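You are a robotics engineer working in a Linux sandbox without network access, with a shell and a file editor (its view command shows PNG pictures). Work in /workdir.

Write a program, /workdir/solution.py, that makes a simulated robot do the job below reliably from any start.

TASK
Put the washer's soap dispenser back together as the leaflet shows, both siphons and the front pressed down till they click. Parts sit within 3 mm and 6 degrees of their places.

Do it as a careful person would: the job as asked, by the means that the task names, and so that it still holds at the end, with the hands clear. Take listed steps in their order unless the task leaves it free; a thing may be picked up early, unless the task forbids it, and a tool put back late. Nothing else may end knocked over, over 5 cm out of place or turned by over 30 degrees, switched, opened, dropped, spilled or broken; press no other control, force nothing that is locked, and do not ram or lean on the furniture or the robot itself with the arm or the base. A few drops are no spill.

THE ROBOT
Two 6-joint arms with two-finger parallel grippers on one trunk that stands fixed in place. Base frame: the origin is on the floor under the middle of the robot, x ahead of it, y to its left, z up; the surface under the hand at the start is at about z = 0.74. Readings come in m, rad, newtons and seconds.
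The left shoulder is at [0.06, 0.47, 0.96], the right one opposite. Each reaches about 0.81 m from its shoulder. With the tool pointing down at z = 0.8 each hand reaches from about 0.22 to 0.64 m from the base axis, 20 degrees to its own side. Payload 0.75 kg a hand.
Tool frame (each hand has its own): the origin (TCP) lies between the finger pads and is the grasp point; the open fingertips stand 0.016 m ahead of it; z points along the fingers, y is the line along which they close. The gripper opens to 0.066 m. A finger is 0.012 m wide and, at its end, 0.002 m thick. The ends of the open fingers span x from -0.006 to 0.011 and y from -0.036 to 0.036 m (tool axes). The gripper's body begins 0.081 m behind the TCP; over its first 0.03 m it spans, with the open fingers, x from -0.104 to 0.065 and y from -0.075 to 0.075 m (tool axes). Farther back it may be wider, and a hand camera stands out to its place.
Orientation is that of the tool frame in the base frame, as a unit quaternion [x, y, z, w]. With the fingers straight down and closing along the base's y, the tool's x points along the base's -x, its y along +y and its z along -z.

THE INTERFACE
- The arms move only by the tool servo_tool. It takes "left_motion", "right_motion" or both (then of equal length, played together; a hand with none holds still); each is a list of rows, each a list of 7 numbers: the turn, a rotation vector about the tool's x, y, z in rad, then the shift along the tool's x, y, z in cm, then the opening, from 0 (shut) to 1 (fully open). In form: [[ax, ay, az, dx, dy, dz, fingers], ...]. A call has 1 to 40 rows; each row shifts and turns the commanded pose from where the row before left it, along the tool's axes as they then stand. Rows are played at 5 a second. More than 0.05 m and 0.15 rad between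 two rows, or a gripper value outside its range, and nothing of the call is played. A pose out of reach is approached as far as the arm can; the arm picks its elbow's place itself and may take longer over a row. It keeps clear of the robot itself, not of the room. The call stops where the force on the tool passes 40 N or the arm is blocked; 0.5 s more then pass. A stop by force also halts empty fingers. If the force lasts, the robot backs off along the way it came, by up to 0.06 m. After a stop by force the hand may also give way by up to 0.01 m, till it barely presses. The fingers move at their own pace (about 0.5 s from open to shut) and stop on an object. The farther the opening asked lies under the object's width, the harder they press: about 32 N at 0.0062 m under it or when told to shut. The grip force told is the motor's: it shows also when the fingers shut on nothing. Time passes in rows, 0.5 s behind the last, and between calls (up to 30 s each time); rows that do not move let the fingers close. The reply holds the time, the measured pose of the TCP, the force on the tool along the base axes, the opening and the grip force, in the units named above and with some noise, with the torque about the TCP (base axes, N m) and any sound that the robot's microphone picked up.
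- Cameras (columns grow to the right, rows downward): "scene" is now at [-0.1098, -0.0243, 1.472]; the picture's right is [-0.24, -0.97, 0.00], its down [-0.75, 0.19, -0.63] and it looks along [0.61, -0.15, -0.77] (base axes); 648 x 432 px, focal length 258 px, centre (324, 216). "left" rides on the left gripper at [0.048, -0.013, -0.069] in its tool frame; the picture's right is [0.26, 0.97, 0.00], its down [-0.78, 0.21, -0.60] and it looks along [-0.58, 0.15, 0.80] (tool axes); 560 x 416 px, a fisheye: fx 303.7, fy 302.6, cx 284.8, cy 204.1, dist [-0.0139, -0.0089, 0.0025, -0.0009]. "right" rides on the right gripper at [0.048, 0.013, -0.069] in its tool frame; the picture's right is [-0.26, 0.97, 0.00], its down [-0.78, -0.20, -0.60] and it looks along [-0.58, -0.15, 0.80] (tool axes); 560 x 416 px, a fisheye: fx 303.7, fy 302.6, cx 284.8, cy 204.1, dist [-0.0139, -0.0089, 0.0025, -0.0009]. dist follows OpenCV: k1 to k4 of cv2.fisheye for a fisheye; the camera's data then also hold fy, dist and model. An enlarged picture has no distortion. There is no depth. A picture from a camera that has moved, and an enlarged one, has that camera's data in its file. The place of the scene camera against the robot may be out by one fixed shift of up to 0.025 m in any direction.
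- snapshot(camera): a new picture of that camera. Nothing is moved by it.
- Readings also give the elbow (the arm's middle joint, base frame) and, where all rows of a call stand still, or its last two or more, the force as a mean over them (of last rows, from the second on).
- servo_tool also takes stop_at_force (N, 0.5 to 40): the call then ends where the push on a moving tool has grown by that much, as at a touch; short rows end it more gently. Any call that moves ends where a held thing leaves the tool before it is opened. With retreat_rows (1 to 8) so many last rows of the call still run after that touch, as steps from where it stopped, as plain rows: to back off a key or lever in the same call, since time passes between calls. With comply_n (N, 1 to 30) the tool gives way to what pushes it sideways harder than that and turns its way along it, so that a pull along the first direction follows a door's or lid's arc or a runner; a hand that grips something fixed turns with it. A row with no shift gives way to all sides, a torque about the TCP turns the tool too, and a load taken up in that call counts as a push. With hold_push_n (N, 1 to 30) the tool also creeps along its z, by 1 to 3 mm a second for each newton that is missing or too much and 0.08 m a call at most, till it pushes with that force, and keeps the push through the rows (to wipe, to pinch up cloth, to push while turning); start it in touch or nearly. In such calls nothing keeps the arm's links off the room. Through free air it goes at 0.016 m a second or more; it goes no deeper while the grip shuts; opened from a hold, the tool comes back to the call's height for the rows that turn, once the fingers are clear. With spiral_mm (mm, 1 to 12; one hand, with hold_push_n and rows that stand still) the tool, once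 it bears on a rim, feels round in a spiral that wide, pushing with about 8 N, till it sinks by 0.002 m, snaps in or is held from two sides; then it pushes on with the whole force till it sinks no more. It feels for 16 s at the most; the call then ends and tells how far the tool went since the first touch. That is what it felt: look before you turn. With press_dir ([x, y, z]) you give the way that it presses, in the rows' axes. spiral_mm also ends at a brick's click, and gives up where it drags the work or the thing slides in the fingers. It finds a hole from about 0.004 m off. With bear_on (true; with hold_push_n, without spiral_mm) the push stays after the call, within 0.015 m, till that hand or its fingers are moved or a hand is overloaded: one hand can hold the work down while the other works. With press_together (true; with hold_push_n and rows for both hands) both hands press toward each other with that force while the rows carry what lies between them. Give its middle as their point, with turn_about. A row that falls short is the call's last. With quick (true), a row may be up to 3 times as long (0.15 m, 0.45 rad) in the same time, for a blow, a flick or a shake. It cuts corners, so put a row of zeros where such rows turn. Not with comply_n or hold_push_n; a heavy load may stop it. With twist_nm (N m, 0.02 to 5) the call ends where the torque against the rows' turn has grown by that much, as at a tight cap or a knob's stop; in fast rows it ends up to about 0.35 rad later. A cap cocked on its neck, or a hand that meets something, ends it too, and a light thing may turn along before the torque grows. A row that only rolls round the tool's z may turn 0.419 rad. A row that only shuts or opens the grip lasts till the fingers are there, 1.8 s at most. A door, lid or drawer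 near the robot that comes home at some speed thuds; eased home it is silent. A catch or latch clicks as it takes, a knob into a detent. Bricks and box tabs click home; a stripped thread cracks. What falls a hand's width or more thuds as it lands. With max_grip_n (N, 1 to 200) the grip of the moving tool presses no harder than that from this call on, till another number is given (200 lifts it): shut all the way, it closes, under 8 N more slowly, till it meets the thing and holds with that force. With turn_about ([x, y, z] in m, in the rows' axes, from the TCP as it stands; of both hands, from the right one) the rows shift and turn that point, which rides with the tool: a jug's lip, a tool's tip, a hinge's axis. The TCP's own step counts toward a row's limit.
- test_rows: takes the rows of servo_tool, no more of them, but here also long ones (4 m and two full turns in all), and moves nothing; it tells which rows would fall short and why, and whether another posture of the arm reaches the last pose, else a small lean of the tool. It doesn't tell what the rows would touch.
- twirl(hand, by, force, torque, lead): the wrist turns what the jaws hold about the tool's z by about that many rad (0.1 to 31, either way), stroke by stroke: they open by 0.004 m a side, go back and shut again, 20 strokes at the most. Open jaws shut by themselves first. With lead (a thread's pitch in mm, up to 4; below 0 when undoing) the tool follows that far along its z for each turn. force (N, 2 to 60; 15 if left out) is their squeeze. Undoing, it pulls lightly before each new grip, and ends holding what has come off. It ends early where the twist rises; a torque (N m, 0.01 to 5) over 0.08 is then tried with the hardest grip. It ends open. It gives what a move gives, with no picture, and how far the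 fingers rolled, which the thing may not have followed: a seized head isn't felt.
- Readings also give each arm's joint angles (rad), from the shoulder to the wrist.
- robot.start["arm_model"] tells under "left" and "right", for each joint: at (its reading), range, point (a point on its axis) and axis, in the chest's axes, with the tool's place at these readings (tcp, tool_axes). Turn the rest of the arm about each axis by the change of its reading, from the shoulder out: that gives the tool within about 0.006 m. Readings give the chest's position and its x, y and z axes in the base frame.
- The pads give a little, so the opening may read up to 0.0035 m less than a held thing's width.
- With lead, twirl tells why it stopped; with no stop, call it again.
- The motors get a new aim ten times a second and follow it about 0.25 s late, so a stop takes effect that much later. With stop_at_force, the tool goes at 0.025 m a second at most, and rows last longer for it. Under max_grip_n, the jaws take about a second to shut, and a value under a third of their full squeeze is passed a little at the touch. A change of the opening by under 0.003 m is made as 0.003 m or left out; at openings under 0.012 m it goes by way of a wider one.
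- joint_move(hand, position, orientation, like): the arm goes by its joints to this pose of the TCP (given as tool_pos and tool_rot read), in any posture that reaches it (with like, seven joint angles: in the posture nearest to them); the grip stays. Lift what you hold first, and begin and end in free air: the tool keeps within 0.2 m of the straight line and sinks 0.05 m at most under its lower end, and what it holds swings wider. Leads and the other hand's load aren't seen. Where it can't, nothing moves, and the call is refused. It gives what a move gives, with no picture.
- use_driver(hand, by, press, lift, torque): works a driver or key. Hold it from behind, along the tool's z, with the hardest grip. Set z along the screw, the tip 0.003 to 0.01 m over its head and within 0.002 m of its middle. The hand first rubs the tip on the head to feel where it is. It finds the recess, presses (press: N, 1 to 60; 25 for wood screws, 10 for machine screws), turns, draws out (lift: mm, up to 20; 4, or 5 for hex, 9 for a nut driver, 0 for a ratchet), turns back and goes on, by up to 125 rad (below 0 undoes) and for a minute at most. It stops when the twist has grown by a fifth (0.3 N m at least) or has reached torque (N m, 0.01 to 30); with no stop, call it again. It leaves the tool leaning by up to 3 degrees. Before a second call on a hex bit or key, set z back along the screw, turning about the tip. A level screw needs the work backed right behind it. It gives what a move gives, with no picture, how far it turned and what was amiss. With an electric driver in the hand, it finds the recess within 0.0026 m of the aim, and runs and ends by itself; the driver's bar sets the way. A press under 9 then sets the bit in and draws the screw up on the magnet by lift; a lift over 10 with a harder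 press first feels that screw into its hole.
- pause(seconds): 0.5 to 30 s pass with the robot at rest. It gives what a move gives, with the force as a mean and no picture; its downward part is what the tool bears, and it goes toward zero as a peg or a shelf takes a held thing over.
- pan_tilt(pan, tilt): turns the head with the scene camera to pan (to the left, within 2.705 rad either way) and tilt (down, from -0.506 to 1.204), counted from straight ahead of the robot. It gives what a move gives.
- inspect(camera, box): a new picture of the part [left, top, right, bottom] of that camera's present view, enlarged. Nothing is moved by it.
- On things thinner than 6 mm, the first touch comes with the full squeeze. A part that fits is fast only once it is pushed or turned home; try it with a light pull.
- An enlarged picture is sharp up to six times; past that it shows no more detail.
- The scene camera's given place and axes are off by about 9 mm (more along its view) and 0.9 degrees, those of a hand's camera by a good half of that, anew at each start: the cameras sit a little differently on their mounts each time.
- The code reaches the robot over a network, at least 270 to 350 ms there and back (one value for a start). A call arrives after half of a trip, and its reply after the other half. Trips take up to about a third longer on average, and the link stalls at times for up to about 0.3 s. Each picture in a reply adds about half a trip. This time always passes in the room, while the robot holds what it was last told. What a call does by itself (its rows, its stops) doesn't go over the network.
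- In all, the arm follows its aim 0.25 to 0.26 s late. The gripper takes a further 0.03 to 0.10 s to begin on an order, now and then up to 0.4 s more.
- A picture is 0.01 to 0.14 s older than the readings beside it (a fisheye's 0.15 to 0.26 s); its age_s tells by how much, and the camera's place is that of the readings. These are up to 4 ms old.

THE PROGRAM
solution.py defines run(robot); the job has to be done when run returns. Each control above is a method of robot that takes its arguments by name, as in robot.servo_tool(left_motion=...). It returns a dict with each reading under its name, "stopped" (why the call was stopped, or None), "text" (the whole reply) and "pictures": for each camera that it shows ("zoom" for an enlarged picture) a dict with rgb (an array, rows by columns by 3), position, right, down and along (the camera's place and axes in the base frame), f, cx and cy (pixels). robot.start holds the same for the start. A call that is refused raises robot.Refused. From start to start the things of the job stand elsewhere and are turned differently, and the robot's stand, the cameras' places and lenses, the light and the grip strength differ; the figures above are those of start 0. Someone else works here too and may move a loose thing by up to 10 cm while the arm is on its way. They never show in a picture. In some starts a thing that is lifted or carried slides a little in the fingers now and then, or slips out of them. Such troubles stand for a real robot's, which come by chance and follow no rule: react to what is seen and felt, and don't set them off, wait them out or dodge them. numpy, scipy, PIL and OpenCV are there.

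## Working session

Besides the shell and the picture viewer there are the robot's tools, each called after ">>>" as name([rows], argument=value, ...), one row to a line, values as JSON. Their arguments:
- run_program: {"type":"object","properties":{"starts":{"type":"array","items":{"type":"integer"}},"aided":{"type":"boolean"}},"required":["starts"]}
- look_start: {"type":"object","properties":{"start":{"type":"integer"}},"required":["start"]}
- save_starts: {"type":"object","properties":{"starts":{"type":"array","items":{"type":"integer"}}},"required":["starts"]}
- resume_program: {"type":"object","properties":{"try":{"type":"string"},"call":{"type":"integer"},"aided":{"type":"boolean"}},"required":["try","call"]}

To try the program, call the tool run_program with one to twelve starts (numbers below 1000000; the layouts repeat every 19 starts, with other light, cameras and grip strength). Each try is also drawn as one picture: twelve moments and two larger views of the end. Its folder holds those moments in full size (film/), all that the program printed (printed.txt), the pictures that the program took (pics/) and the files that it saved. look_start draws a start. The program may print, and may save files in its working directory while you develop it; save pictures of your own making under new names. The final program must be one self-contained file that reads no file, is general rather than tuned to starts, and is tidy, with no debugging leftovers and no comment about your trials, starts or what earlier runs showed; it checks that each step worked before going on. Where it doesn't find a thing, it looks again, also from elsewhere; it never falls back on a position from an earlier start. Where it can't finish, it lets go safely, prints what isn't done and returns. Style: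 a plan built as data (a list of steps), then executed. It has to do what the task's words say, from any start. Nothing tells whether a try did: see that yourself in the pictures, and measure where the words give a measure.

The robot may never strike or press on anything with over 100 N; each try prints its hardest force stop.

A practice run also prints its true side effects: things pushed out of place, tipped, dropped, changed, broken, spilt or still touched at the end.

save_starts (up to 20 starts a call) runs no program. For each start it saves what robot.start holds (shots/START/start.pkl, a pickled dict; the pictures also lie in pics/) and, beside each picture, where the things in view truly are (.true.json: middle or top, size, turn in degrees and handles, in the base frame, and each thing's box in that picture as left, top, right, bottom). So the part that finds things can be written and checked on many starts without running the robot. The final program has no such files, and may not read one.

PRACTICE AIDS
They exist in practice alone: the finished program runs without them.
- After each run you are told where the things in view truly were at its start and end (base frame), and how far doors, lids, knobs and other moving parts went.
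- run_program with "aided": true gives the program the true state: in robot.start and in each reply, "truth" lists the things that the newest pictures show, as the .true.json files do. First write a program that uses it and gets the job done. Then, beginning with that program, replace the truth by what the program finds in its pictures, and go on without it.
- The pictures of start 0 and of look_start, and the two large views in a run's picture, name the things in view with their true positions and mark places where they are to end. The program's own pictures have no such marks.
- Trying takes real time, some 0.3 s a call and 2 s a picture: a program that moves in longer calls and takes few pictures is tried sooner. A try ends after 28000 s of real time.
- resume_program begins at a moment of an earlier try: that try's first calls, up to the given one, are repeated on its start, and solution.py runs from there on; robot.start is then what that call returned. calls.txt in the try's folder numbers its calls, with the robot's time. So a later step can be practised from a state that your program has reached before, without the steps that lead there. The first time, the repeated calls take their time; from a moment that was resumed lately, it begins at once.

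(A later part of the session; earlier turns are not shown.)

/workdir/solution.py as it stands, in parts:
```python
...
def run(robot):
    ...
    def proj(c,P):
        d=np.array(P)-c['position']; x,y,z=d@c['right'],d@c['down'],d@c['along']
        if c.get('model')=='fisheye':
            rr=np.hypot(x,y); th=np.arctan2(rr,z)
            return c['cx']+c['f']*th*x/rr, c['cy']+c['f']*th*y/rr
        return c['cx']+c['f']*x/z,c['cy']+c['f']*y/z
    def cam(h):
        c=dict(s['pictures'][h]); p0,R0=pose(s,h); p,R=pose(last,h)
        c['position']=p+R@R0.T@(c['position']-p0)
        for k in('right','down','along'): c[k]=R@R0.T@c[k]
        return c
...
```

>>> run_program(starts=[0])

```text
start 0: the program ran to its end; ended at 106 s after 92 calls; force stops 0; side effects: none; picture: runs/004_start0/film.png
truly, at the start (base frame, m): soap dispenser middle [0.447, 0.073, 0.765], turned -164.0 degrees; soap divider middle [0.429, -0.348, 0.778], turned -82.0 degrees; prewash insert middle [0.448, -0.154, 0.778], turned -97.0 degrees; bleach siphon middle [0.364, -0.247, 0.774], turned 76.0 degrees; softener siphon middle [0.442, -0.257, 0.774], turned -172.0 degrees; dispenser front middle [0.439, -0.422, 0.786], turned -82.0 degrees; draining board middle [0.421, -0.291, 0.752], turned -82.0 degrees; network plug middle [0.566, -0.538, 0.746], turned 90.0 degrees; dispenser leaflet middle [0.767, -0.15, 0.873], turned -81.0 degrees; network plug middle [0.566, -0.582, 0.746], turned 90.0 degrees; bottom letter boxes door middle [0.547, -0.706, 1.07], turned to 0.0 degrees (shut 0.0, open 105.0); power plug middle [0.568, -0.638, 0.745], turned 90.0 degrees
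truly, at the end (base frame, m): soap dispenser middle [0.447, 0.073, 0.765], turned -164.0 degrees; soap divider middle [0.429, -0.348, 0.778], turned -82.0 degrees; prewash insert middle [0.448, -0.154, 0.778], turned -97.0 degrees; bleach siphon middle [0.364, -0.247, 0.774], turned 76.0 degrees; softener siphon middle [0.442, -0.257, 0.774], turned -172.0 degrees; dispenser front middle [0.439, -0.422, 0.786], turned -82.0 degrees; teal t-shirt middle [0.63, 0.433, 0.781], its own corners (two of the hem, then the upper outer ends) [[0.694, 0.433, 0.746], [0.633, 0.43, 0.746], [0.595, 0.527, 0.746], [0.68, 0.352, 0.746]], the middle of its top edge [0.555, 0.462, 0.751], 18% lying open; draining board middle [0.421, -0.291, 0.752], turned -82.0 degrees; washing tub middle [0.715, 0.44, 0.777], turned 0.0 degrees; bottom letter boxes door middle [0.547, -0.706, 1.07], turned to 0.0 degrees (shut 0.0, open 105.0); network plug middle [0.566, -0.538, 0.746], turned 90.0 degrees; third letter boxes door middle [0.547, -0.706, 1.21], turned to 0.0 degrees (shut 0.0, open 105.0); network plug middle [0.566, -0.582, 0.746], turned 90.0 degrees; orange t-shirt middle [0.796, 0.445, 0.783], its own corners (two of the hem, then the upper outer ends) [[0.816, 0.489, 0.746], [0.811, 0.423, 0.747], [0.82, 0.362, 0.746], [0.759, 0.51, 0.746]], the middle of its top edge [0.811, 0.399, 0.793], 16% lying open
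truly, parts that move: bottom letter boxes door turns from 0 (shut) to 105 (open) degrees: 0 at the start, 0 to 0 on the way, 0 at the end; third letter boxes door turns from 0 (shut) to 105 (open) degrees: 0 at the start, 0 to 0 on the way, 0 at the end
ight cmd [ 0.4  -0.3   0.92] err mm [-2.7 -2.1 -6.5] deg [-0.72  0.81  0.25] None [-0.2, -0.2, -3.7] [0.464, 0.176, 0.0, 1.85, -0.005, 1.134, 1.508] 61.1 []
right cmd [ 0.42 -0.16  0.92] err mm [-0.4 -2.5  0.1] deg [-0.32 -0.32  0.32] None [-4.8, -5.0, -1.2] [0.71, 0.454, 0.0, 1.401, -0.007, 1.286, 2.278] 63.3 []
right cmd [ 0.42 -0.16  0.87] err mm [4.1 1.2 6. ] deg [ 0.32 -0.97  0.32] None [1.7, 0.8, 3.0] [0.71, 0.513, 0.0, 1.456, -0.007, 1.155, 2.278] 64.9 []
right cmd [ 0.42 -0.16  0.92] err mm [ -1.3  -3.1 -10.6] deg [-1.05  0.57  0.32] None [-0.1, 0.4, -4.0] [0.71, 0.475, 0.0, 1.401, -0.007, 1.285, 2.278] 68.4 []
right cmd [ 0.4  -0.08  0.92] err mm [3.1 1.7 3.5] deg [ 0.43 -0.87  0.19] None [0.2, 0.2, 2.2] [0.949, 1.021, 0.0, 0.419, -0.286, 2.033, 2.433] 70.4 []
right cmd [ 0.4  -0.08  0.86] err mm [4.1 0.9 3.7] deg [ 0.01 -0.77  0.25] None [2.4, 2.6, 2.9] [0.948, 1.014, 0.0, 0.635, -0.271, 1.838, 2.491] 72.3 []
right cmd [ 0.4  -0.08  0.92] err mm [  1.2  -0.9 -10. ] deg [-1.24  0.18 -0.29] None [-2.7, -4.9, -2.9] [0.949, 1.042, 0.0, 0.431, -0.288, 2.037, 2.442] 75.5 []
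right cmd [ 0.3  -0.3   0.92] err mm [ 1.1  2.2 -0.1] deg [-0.26 -0.34 -0.05] None [2.8, 5.2, -0.1] [0.654, -0.286, 0.0, 2.409, -0.084, 0.674, 0.187] 80.3 []
right cmd [ 0.3  -0.3   0.86] err mm [3.3 2.6 4.2] deg [ 0.11 -0.98  0.24] None [1.5, -0.2, 3.0] [0.651, -0.138, 0.0, 2.505, -0.122, 0.417, 0.223] 82.1 []
right cmd [ 0.3  -0.3   0.92] err mm [-2.  -1.7 -4.7] deg [-0.74  0.25 -0.21] None [-1.4, 0.1, -5.1] [0.651, -0.286, 0.0, 2.423, -0.084, 0.67, 0.185] 85.7 []
right cmd [ 0.42 -0.3   0.92] err mm [-2.8  1.3 -0.1] deg [ 0.08  0.08 -0.16] None [-6.2, -1.7, 0.3] [0.447, 0.213, 0.0, 1.772, 0.002, 1.159, -1.126] 88.9 []
right cmd [ 0.42 -0.3   0.89] err mm [1.8 3.2 4.7] deg [ 0.49 -0.65 -0.16] None [1.8, 1.6, 2.9] [0.445, 0.257, 0.0, 1.803, 0.002, 1.07, -1.126] 90.5 []
right cmd [ 0.42 -0.3   0.92] err mm [-4.   0.5 -7.9] deg [-0.41  1.05  0.  ] None [-1.2, -0.1, -5.0] [0.445, 0.232, 0.0, 1.773, 0.002, 1.157, -1.126] 93.5 []
right cmd [ 0.42 -0.5   0.92] err mm [ 0.8  1.3 -2.8] deg [ 0.57  0.24 -0.08] None [4.8, -0.1, -1.2] [-0.084, 0.119, 0.0, 1.915, 0.01, 1.115, -1.66] 96.1 []
right cmd [ 0.42 -0.5   0.89] err mm [2.9 1.1 3.7] deg [ 0.49 -0.65 -0.16] None [1.0, 0.4, 3.6] [-0.086, 0.152, 0.0, 1.958, 0.01, 1.021, -1.66] 97.7 []
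right cmd [ 0.3  -0.4   1.05] err mm [-1.  -1.8 -5.4] deg [0.23 0.57 0.34] None [0.4, -0.7, -4.0] [0.272, -0.356, 0.0, 1.986, 0.005, 1.524, 0.267] 102.6 []
```

```bash
cd /workdir; cat > /tmp/a.py <<'E'
import pickle,cv2,numpy as np
L=pickle.load(open('runs/004_start0/log.pkl','rb'))
print([(i,l['tag'],int(l['pic']['f'])) for i,l in enumerate(L)])
def sheet(idx,out,cols=4,s=470):
    ims=[]
    for i in idx:
        im=L[i]['pic']['rgb'][:,:,::-1].copy()
        k=s/max(im.shape[:2]); im=cv2.resize(im,None,fx=k,fy=k,interpolation=cv2.INTER_AREA)
        o=np.zeros((s,s,3),np.uint8); o[:im.shape[0],:im.shape[1]]=im
        cv2.putText(o,str(i),(5,20),0,.7,(0,0,255),2); ims.append(o)
    while len(ims)%cols: ims.append(ims[0]*0)
    cv2.imwrite(out,np.vstack([np.hstack(ims[i:i+cols]) for i in range(0,len(ims),cols)]))
sheet([0,3,6,9,12,15,18,21,1,4,13,22],'/tmp/a.png')
sheet(range(24,44),'/tmp/b.png',5,380)
E
python3 /tmp/a.py
```

```text
[(0, 'tray', 341), (1, 'tray', 694), (2, 'tray', 852), (3, 'tray', 359), (4, 'tray', 720), (5, 'tray', 848), (6, 'tray', 351), (7, 'tray', 749), (8, 'tray', 810), (9, 'tray', 354), (10, 'tray', 844), (11, 'tray', 708), (12, 'tray', 353), (13, 'tray', 867), (14, 'tray', 722), (15, 'tray', 353), (16, 'tray', 800), (17, 'tray', 780), (18, 'tray', 340), (19, 'tray', 857), (20, 'tray', 672), (21, 'tray', 180), (22, 'tray', 708), (23, 'tray', 639), (24, 'insert', 841), (25, 'green', 623), (26, 'blue', 946), (27, 'divider', 814), (28, 'green', 282), (29, 'blue', 675), (30, 'divider', 880), (31, 'front', 509), (32, 'blue', 603), (33, 'divider', 871), (34, 'front', 561), (35, 'insert', 610), (36, 'green', 968), (37, 'blue', 943), (38, 'divider', 1116), (39, 'insert', 707), (40, 'green', 1242), (41, 'blue', 1200), (42, 'green', 805), (43, 'blue',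 1140), (44, 'divider', 850), (45, 'front', 393), (46, 'insert', 1168), (47, 'green', 767), (48, 'blue', 877), (49, 'divider', 1151), (50, 'front', 511), (51, 'all', 257), (52, 'tray', 1159), (53, 'insert', 1545), (54, 'green', 1545), (55, 'blue', 1545), (56, 'divider', 1545), (57, 'front', 1545)]
```

View /tmp/a.png

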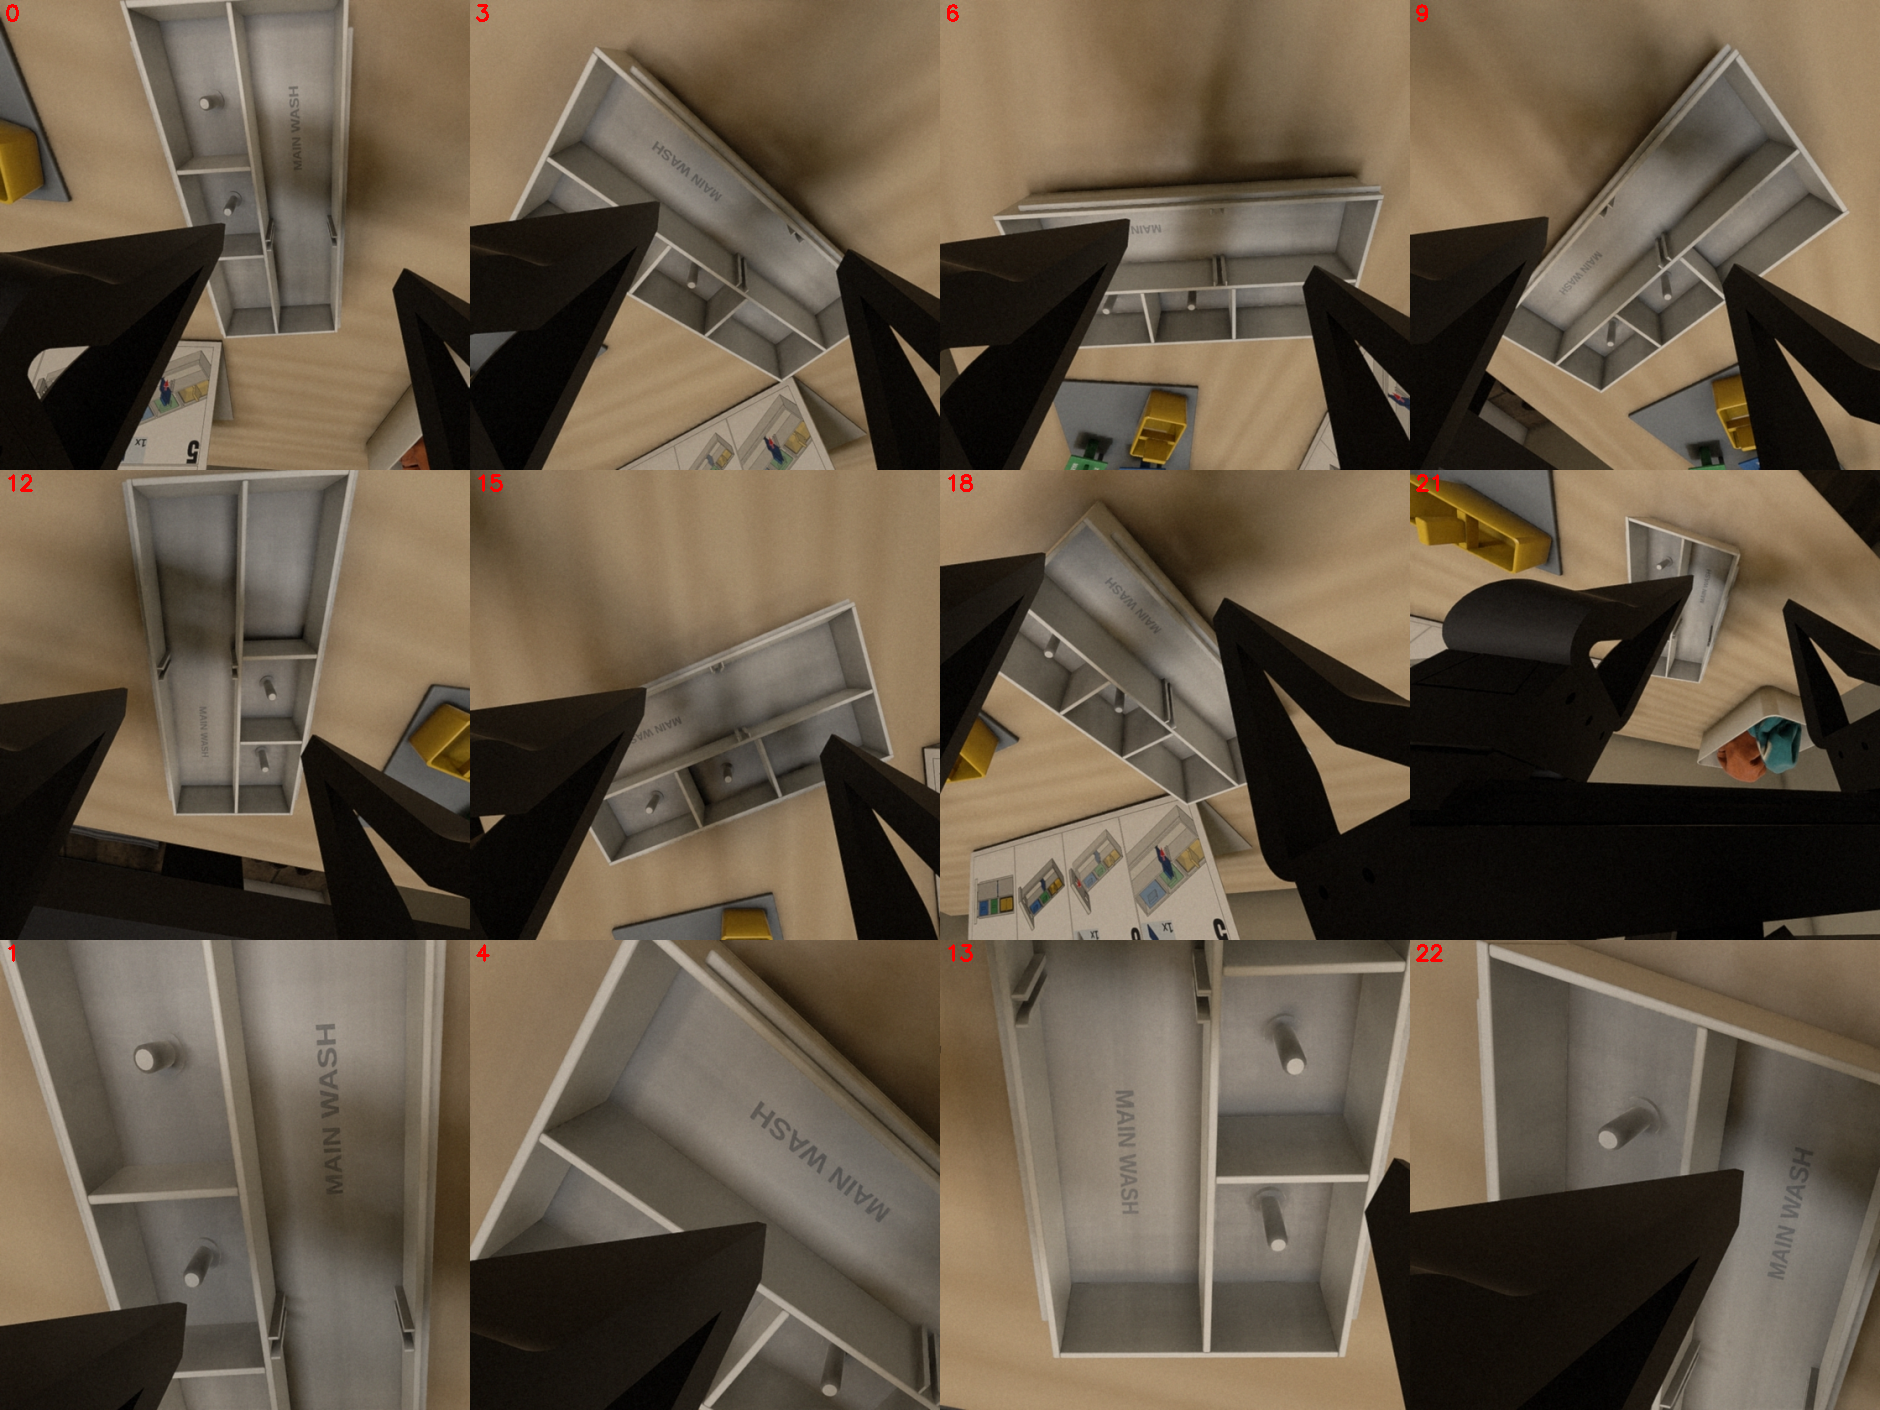

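View /tmp/b.png

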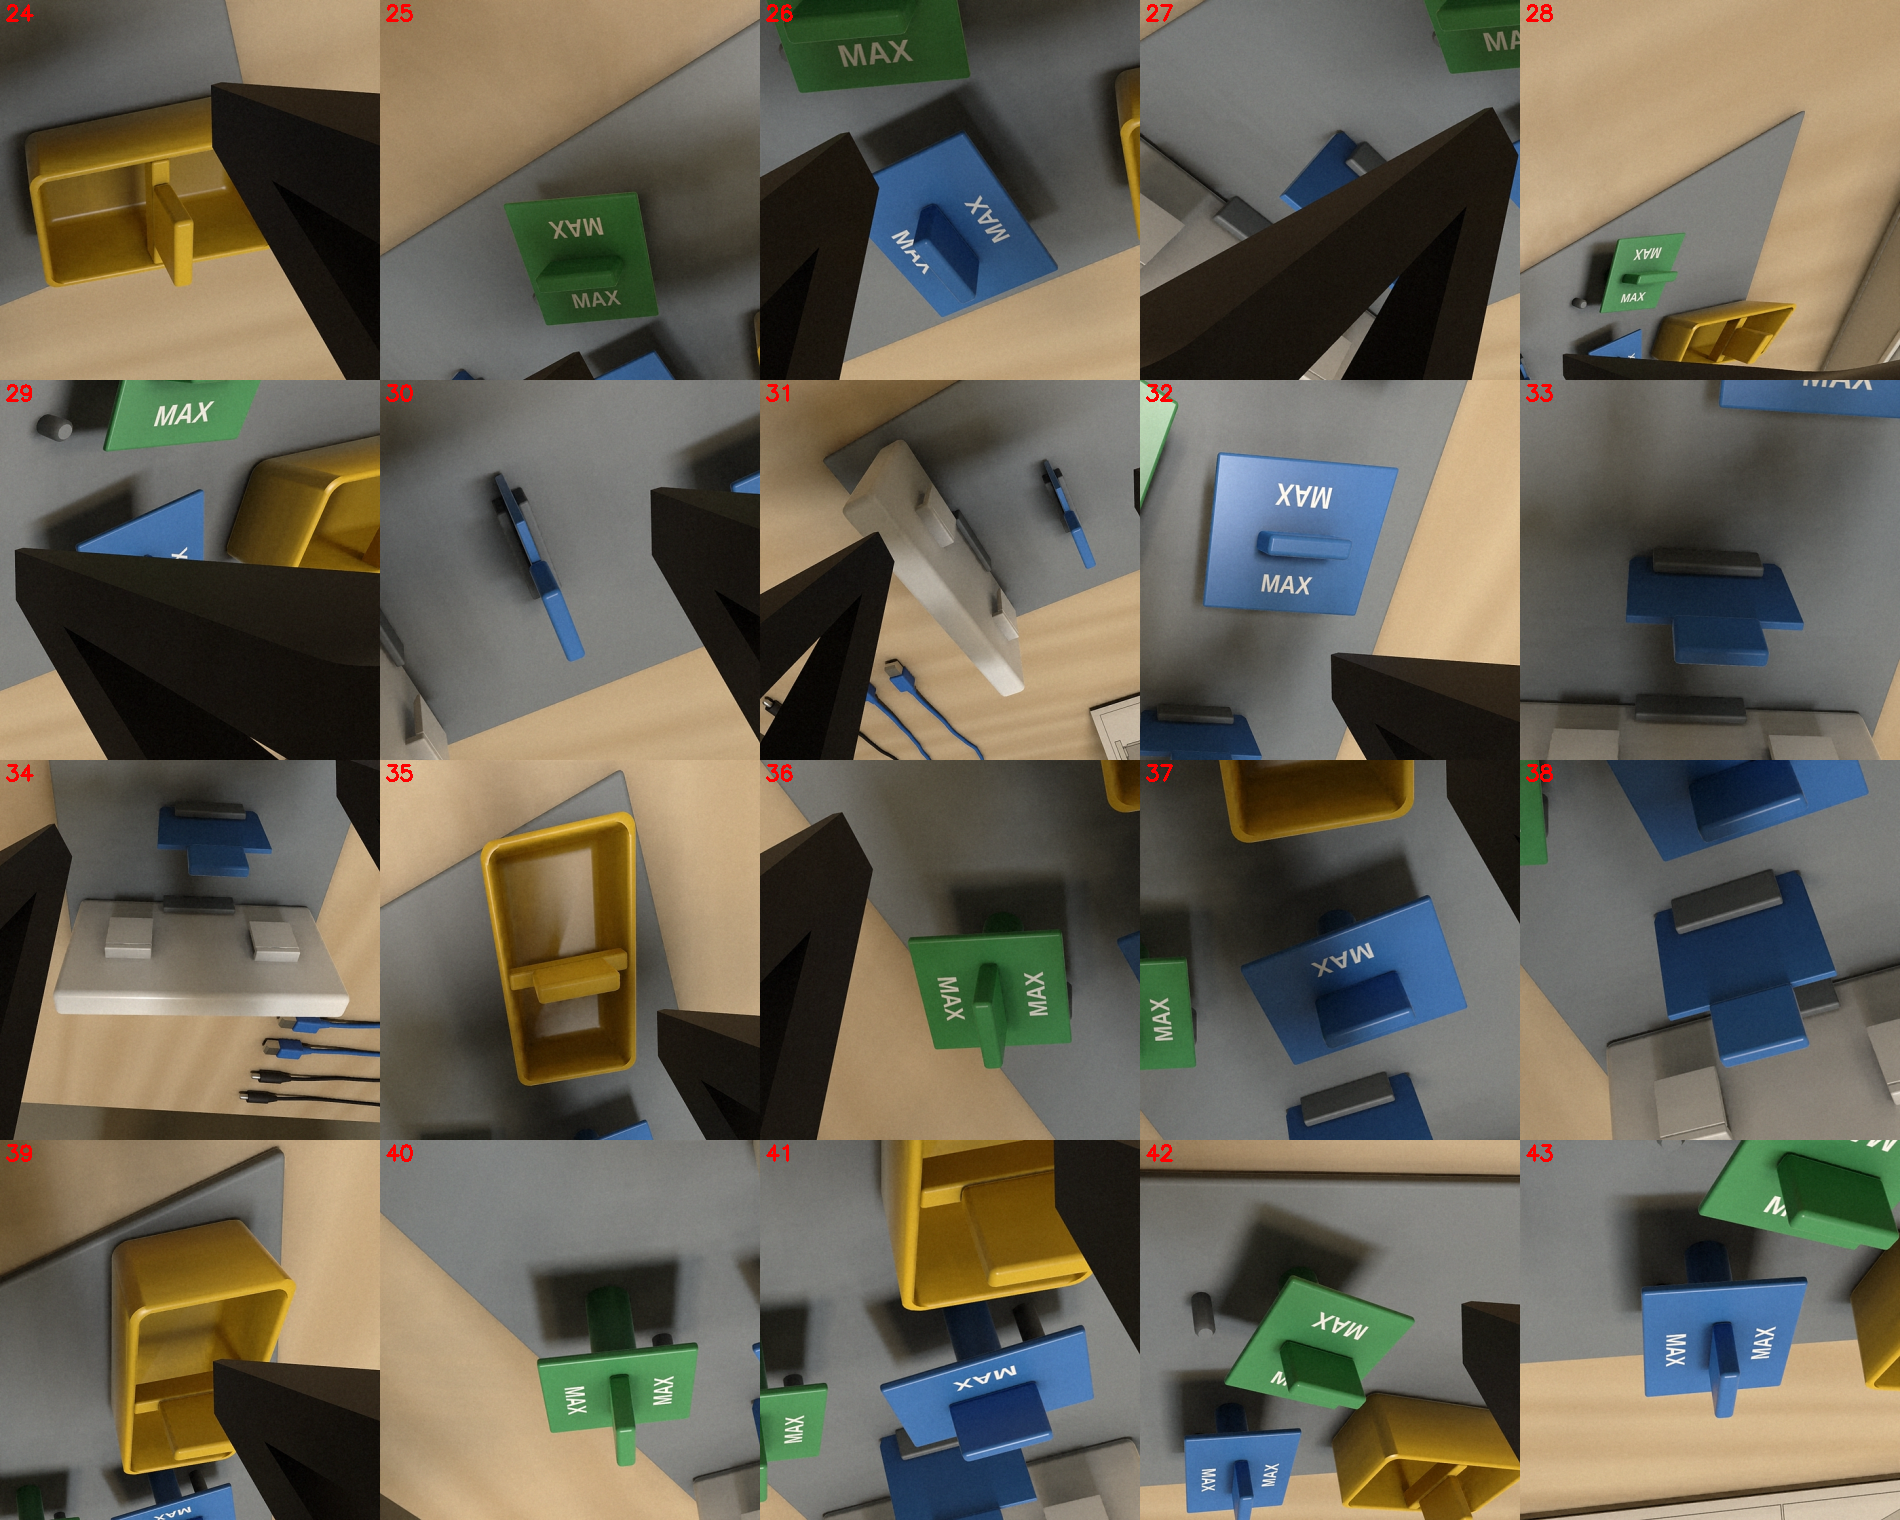

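```bash
cd /workdir; cat > /tmp/a.py <<'E'
import pickle,cv2,numpy as np
def ortho(c,z,x0=0.05,x1=.85,y0=-.6,y1=.6,res=.002):
    xs=np.arange(x1,x0,-res); ys=np.arange(y1,y0,-res)
    P=np.stack(np.broadcast_arrays(xs[:,None],ys[None,:],z),-1)-c['position']
    d=P@c['along']; u=c['cx']+c['f']*(P@c['right'])/d; v=c['cy']+c['f']*(P@c['down'])/d
    im=cv2.remap(c['rgb'][:,:,::-1].copy(),u.astype('f4'),v.astype('f4'),cv2.INTER_LINEAR)
    for x in np.arange(.1,.85,.1):
        r=int((x1-x)/res); cv2.line(im,(0,r),(im.shape[1],r),(0,0,255),1); cv2.putText(im,'%.1f'%x,(2,r-2),0,.4,(0,255,255))
    for y in np.arange(-.4,.5,.2):
        r=int((y1-y)/res); cv2.line(im,(r,0),(r,im.shape[0]),(0,0,255),1)
    return im
ims=[]
for s,z in[(0,.833),(0,.74),(12,.74),(13,.74),(10,.74),(16,.74),(5,.74),(15,.74),(11,.74)]:
    d=pickle.load(open(f'shots/{s}/start.pkl','rb')); ims.append(ortho(d['pictures']['scene'],z))
cv2.imwrite('/tmp/a.png',np.vstack([np.hstack(ims[i:i+3]) for i in(0,3,6)]))
E
python3 /tmp/a.py
```

```text
(no output)
```

View /tmp/a.png

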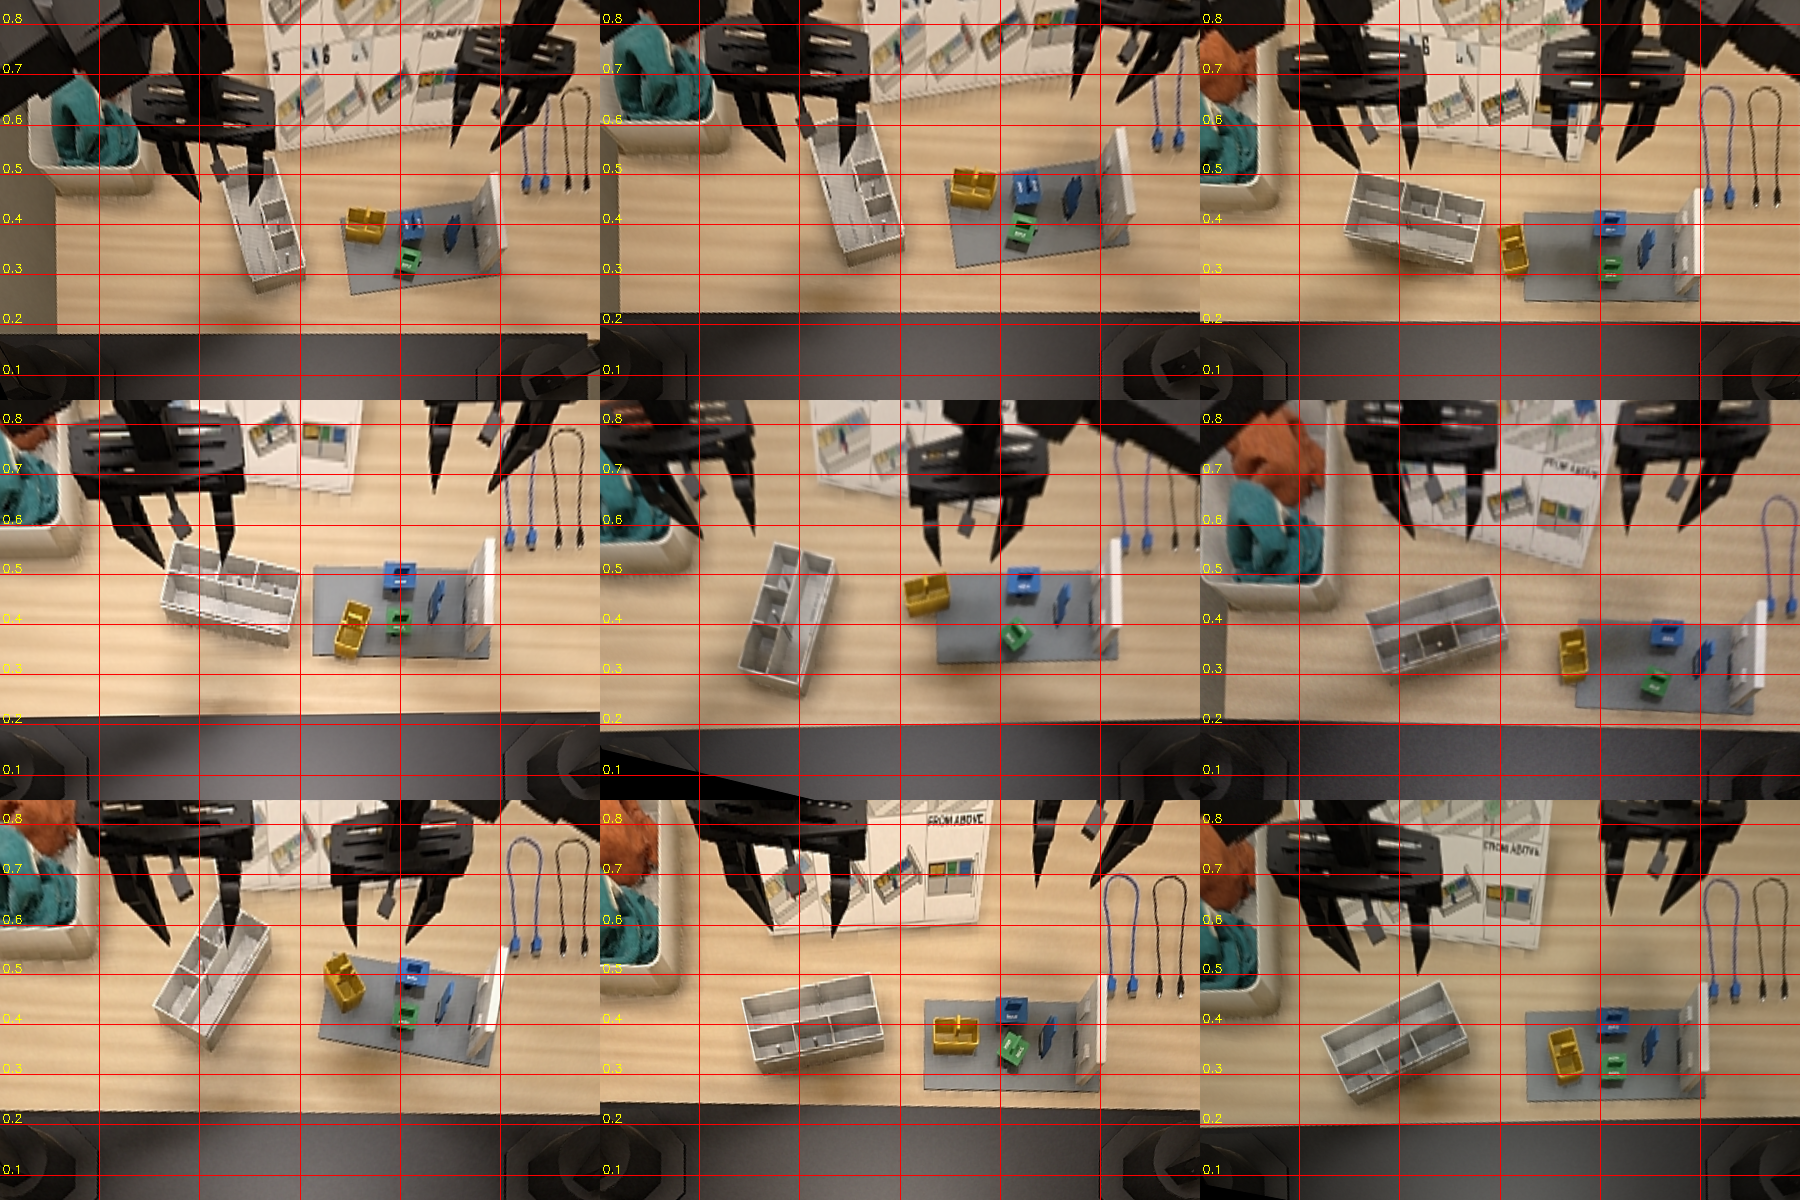

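View /workdir/runs/004_start0/film.png

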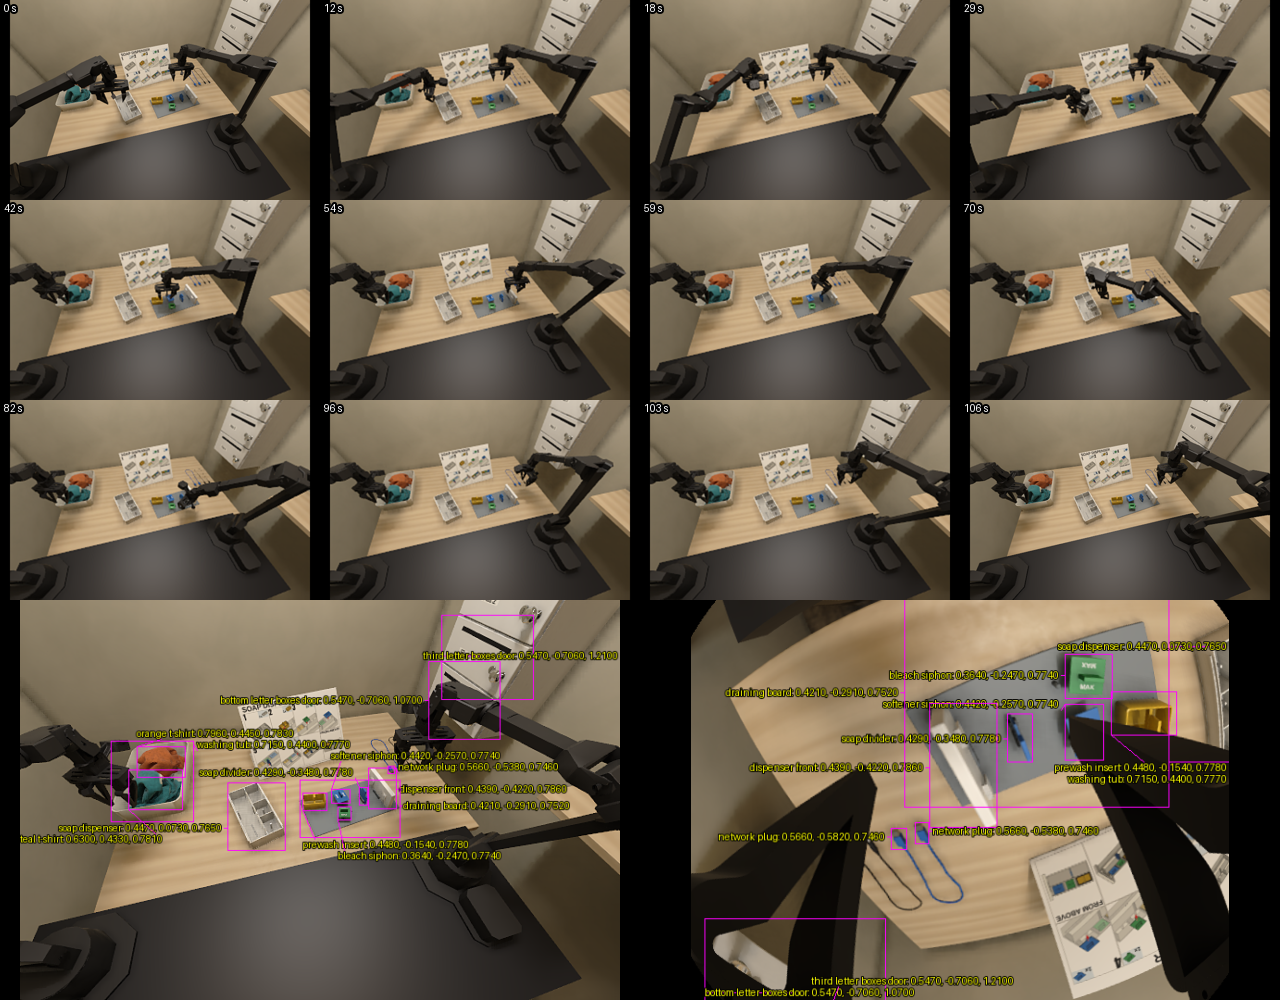

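```bash
cd /workdir; cat > /tmp/a.py <<'E'
import pickle,cv2,numpy as np
L=pickle.load(open('runs/004_start0/log.pkl','rb'))
c=L[52]['pic']
a=np.radians(-164); R=np.array([[np.cos(a),-np.sin(a),0],[np.sin(a),np.cos(a),0],[0,0,1]])
xs=np.arange(-.16,.16,.0002); ys=np.arange(.09,-.09,-.0002)
P=np.stack(np.broadcast_arrays(xs[None,:],ys[:,None],0.05),-1)@R.T+[.447,.073,.74]-c['position']
d=P@c['along']; u=c['cx']+c['f']*(P@c['right'])/d; v=c['cy']+c['f']*(P@c['down'])/d
im=cv2.remap(c['rgb'][:,:,::-1].copy(),u.astype('f4'),v.astype('f4'),cv2.INTER_CUBIC)
cv2.imwrite('/tmp/a.png',im)
ims=[cv2.resize(L[i]['pic']['rgb'][:,:,::-1],(840,840),interpolation=cv2.INTER_CUBIC) for i in (13,7)]
cv2.imwrite('/tmp/b.png',np.clip(np.hstack(ims)*1.4,0,255).astype('u1'))
E
python3 /tmp/a.py
```

```text
(no output)
```

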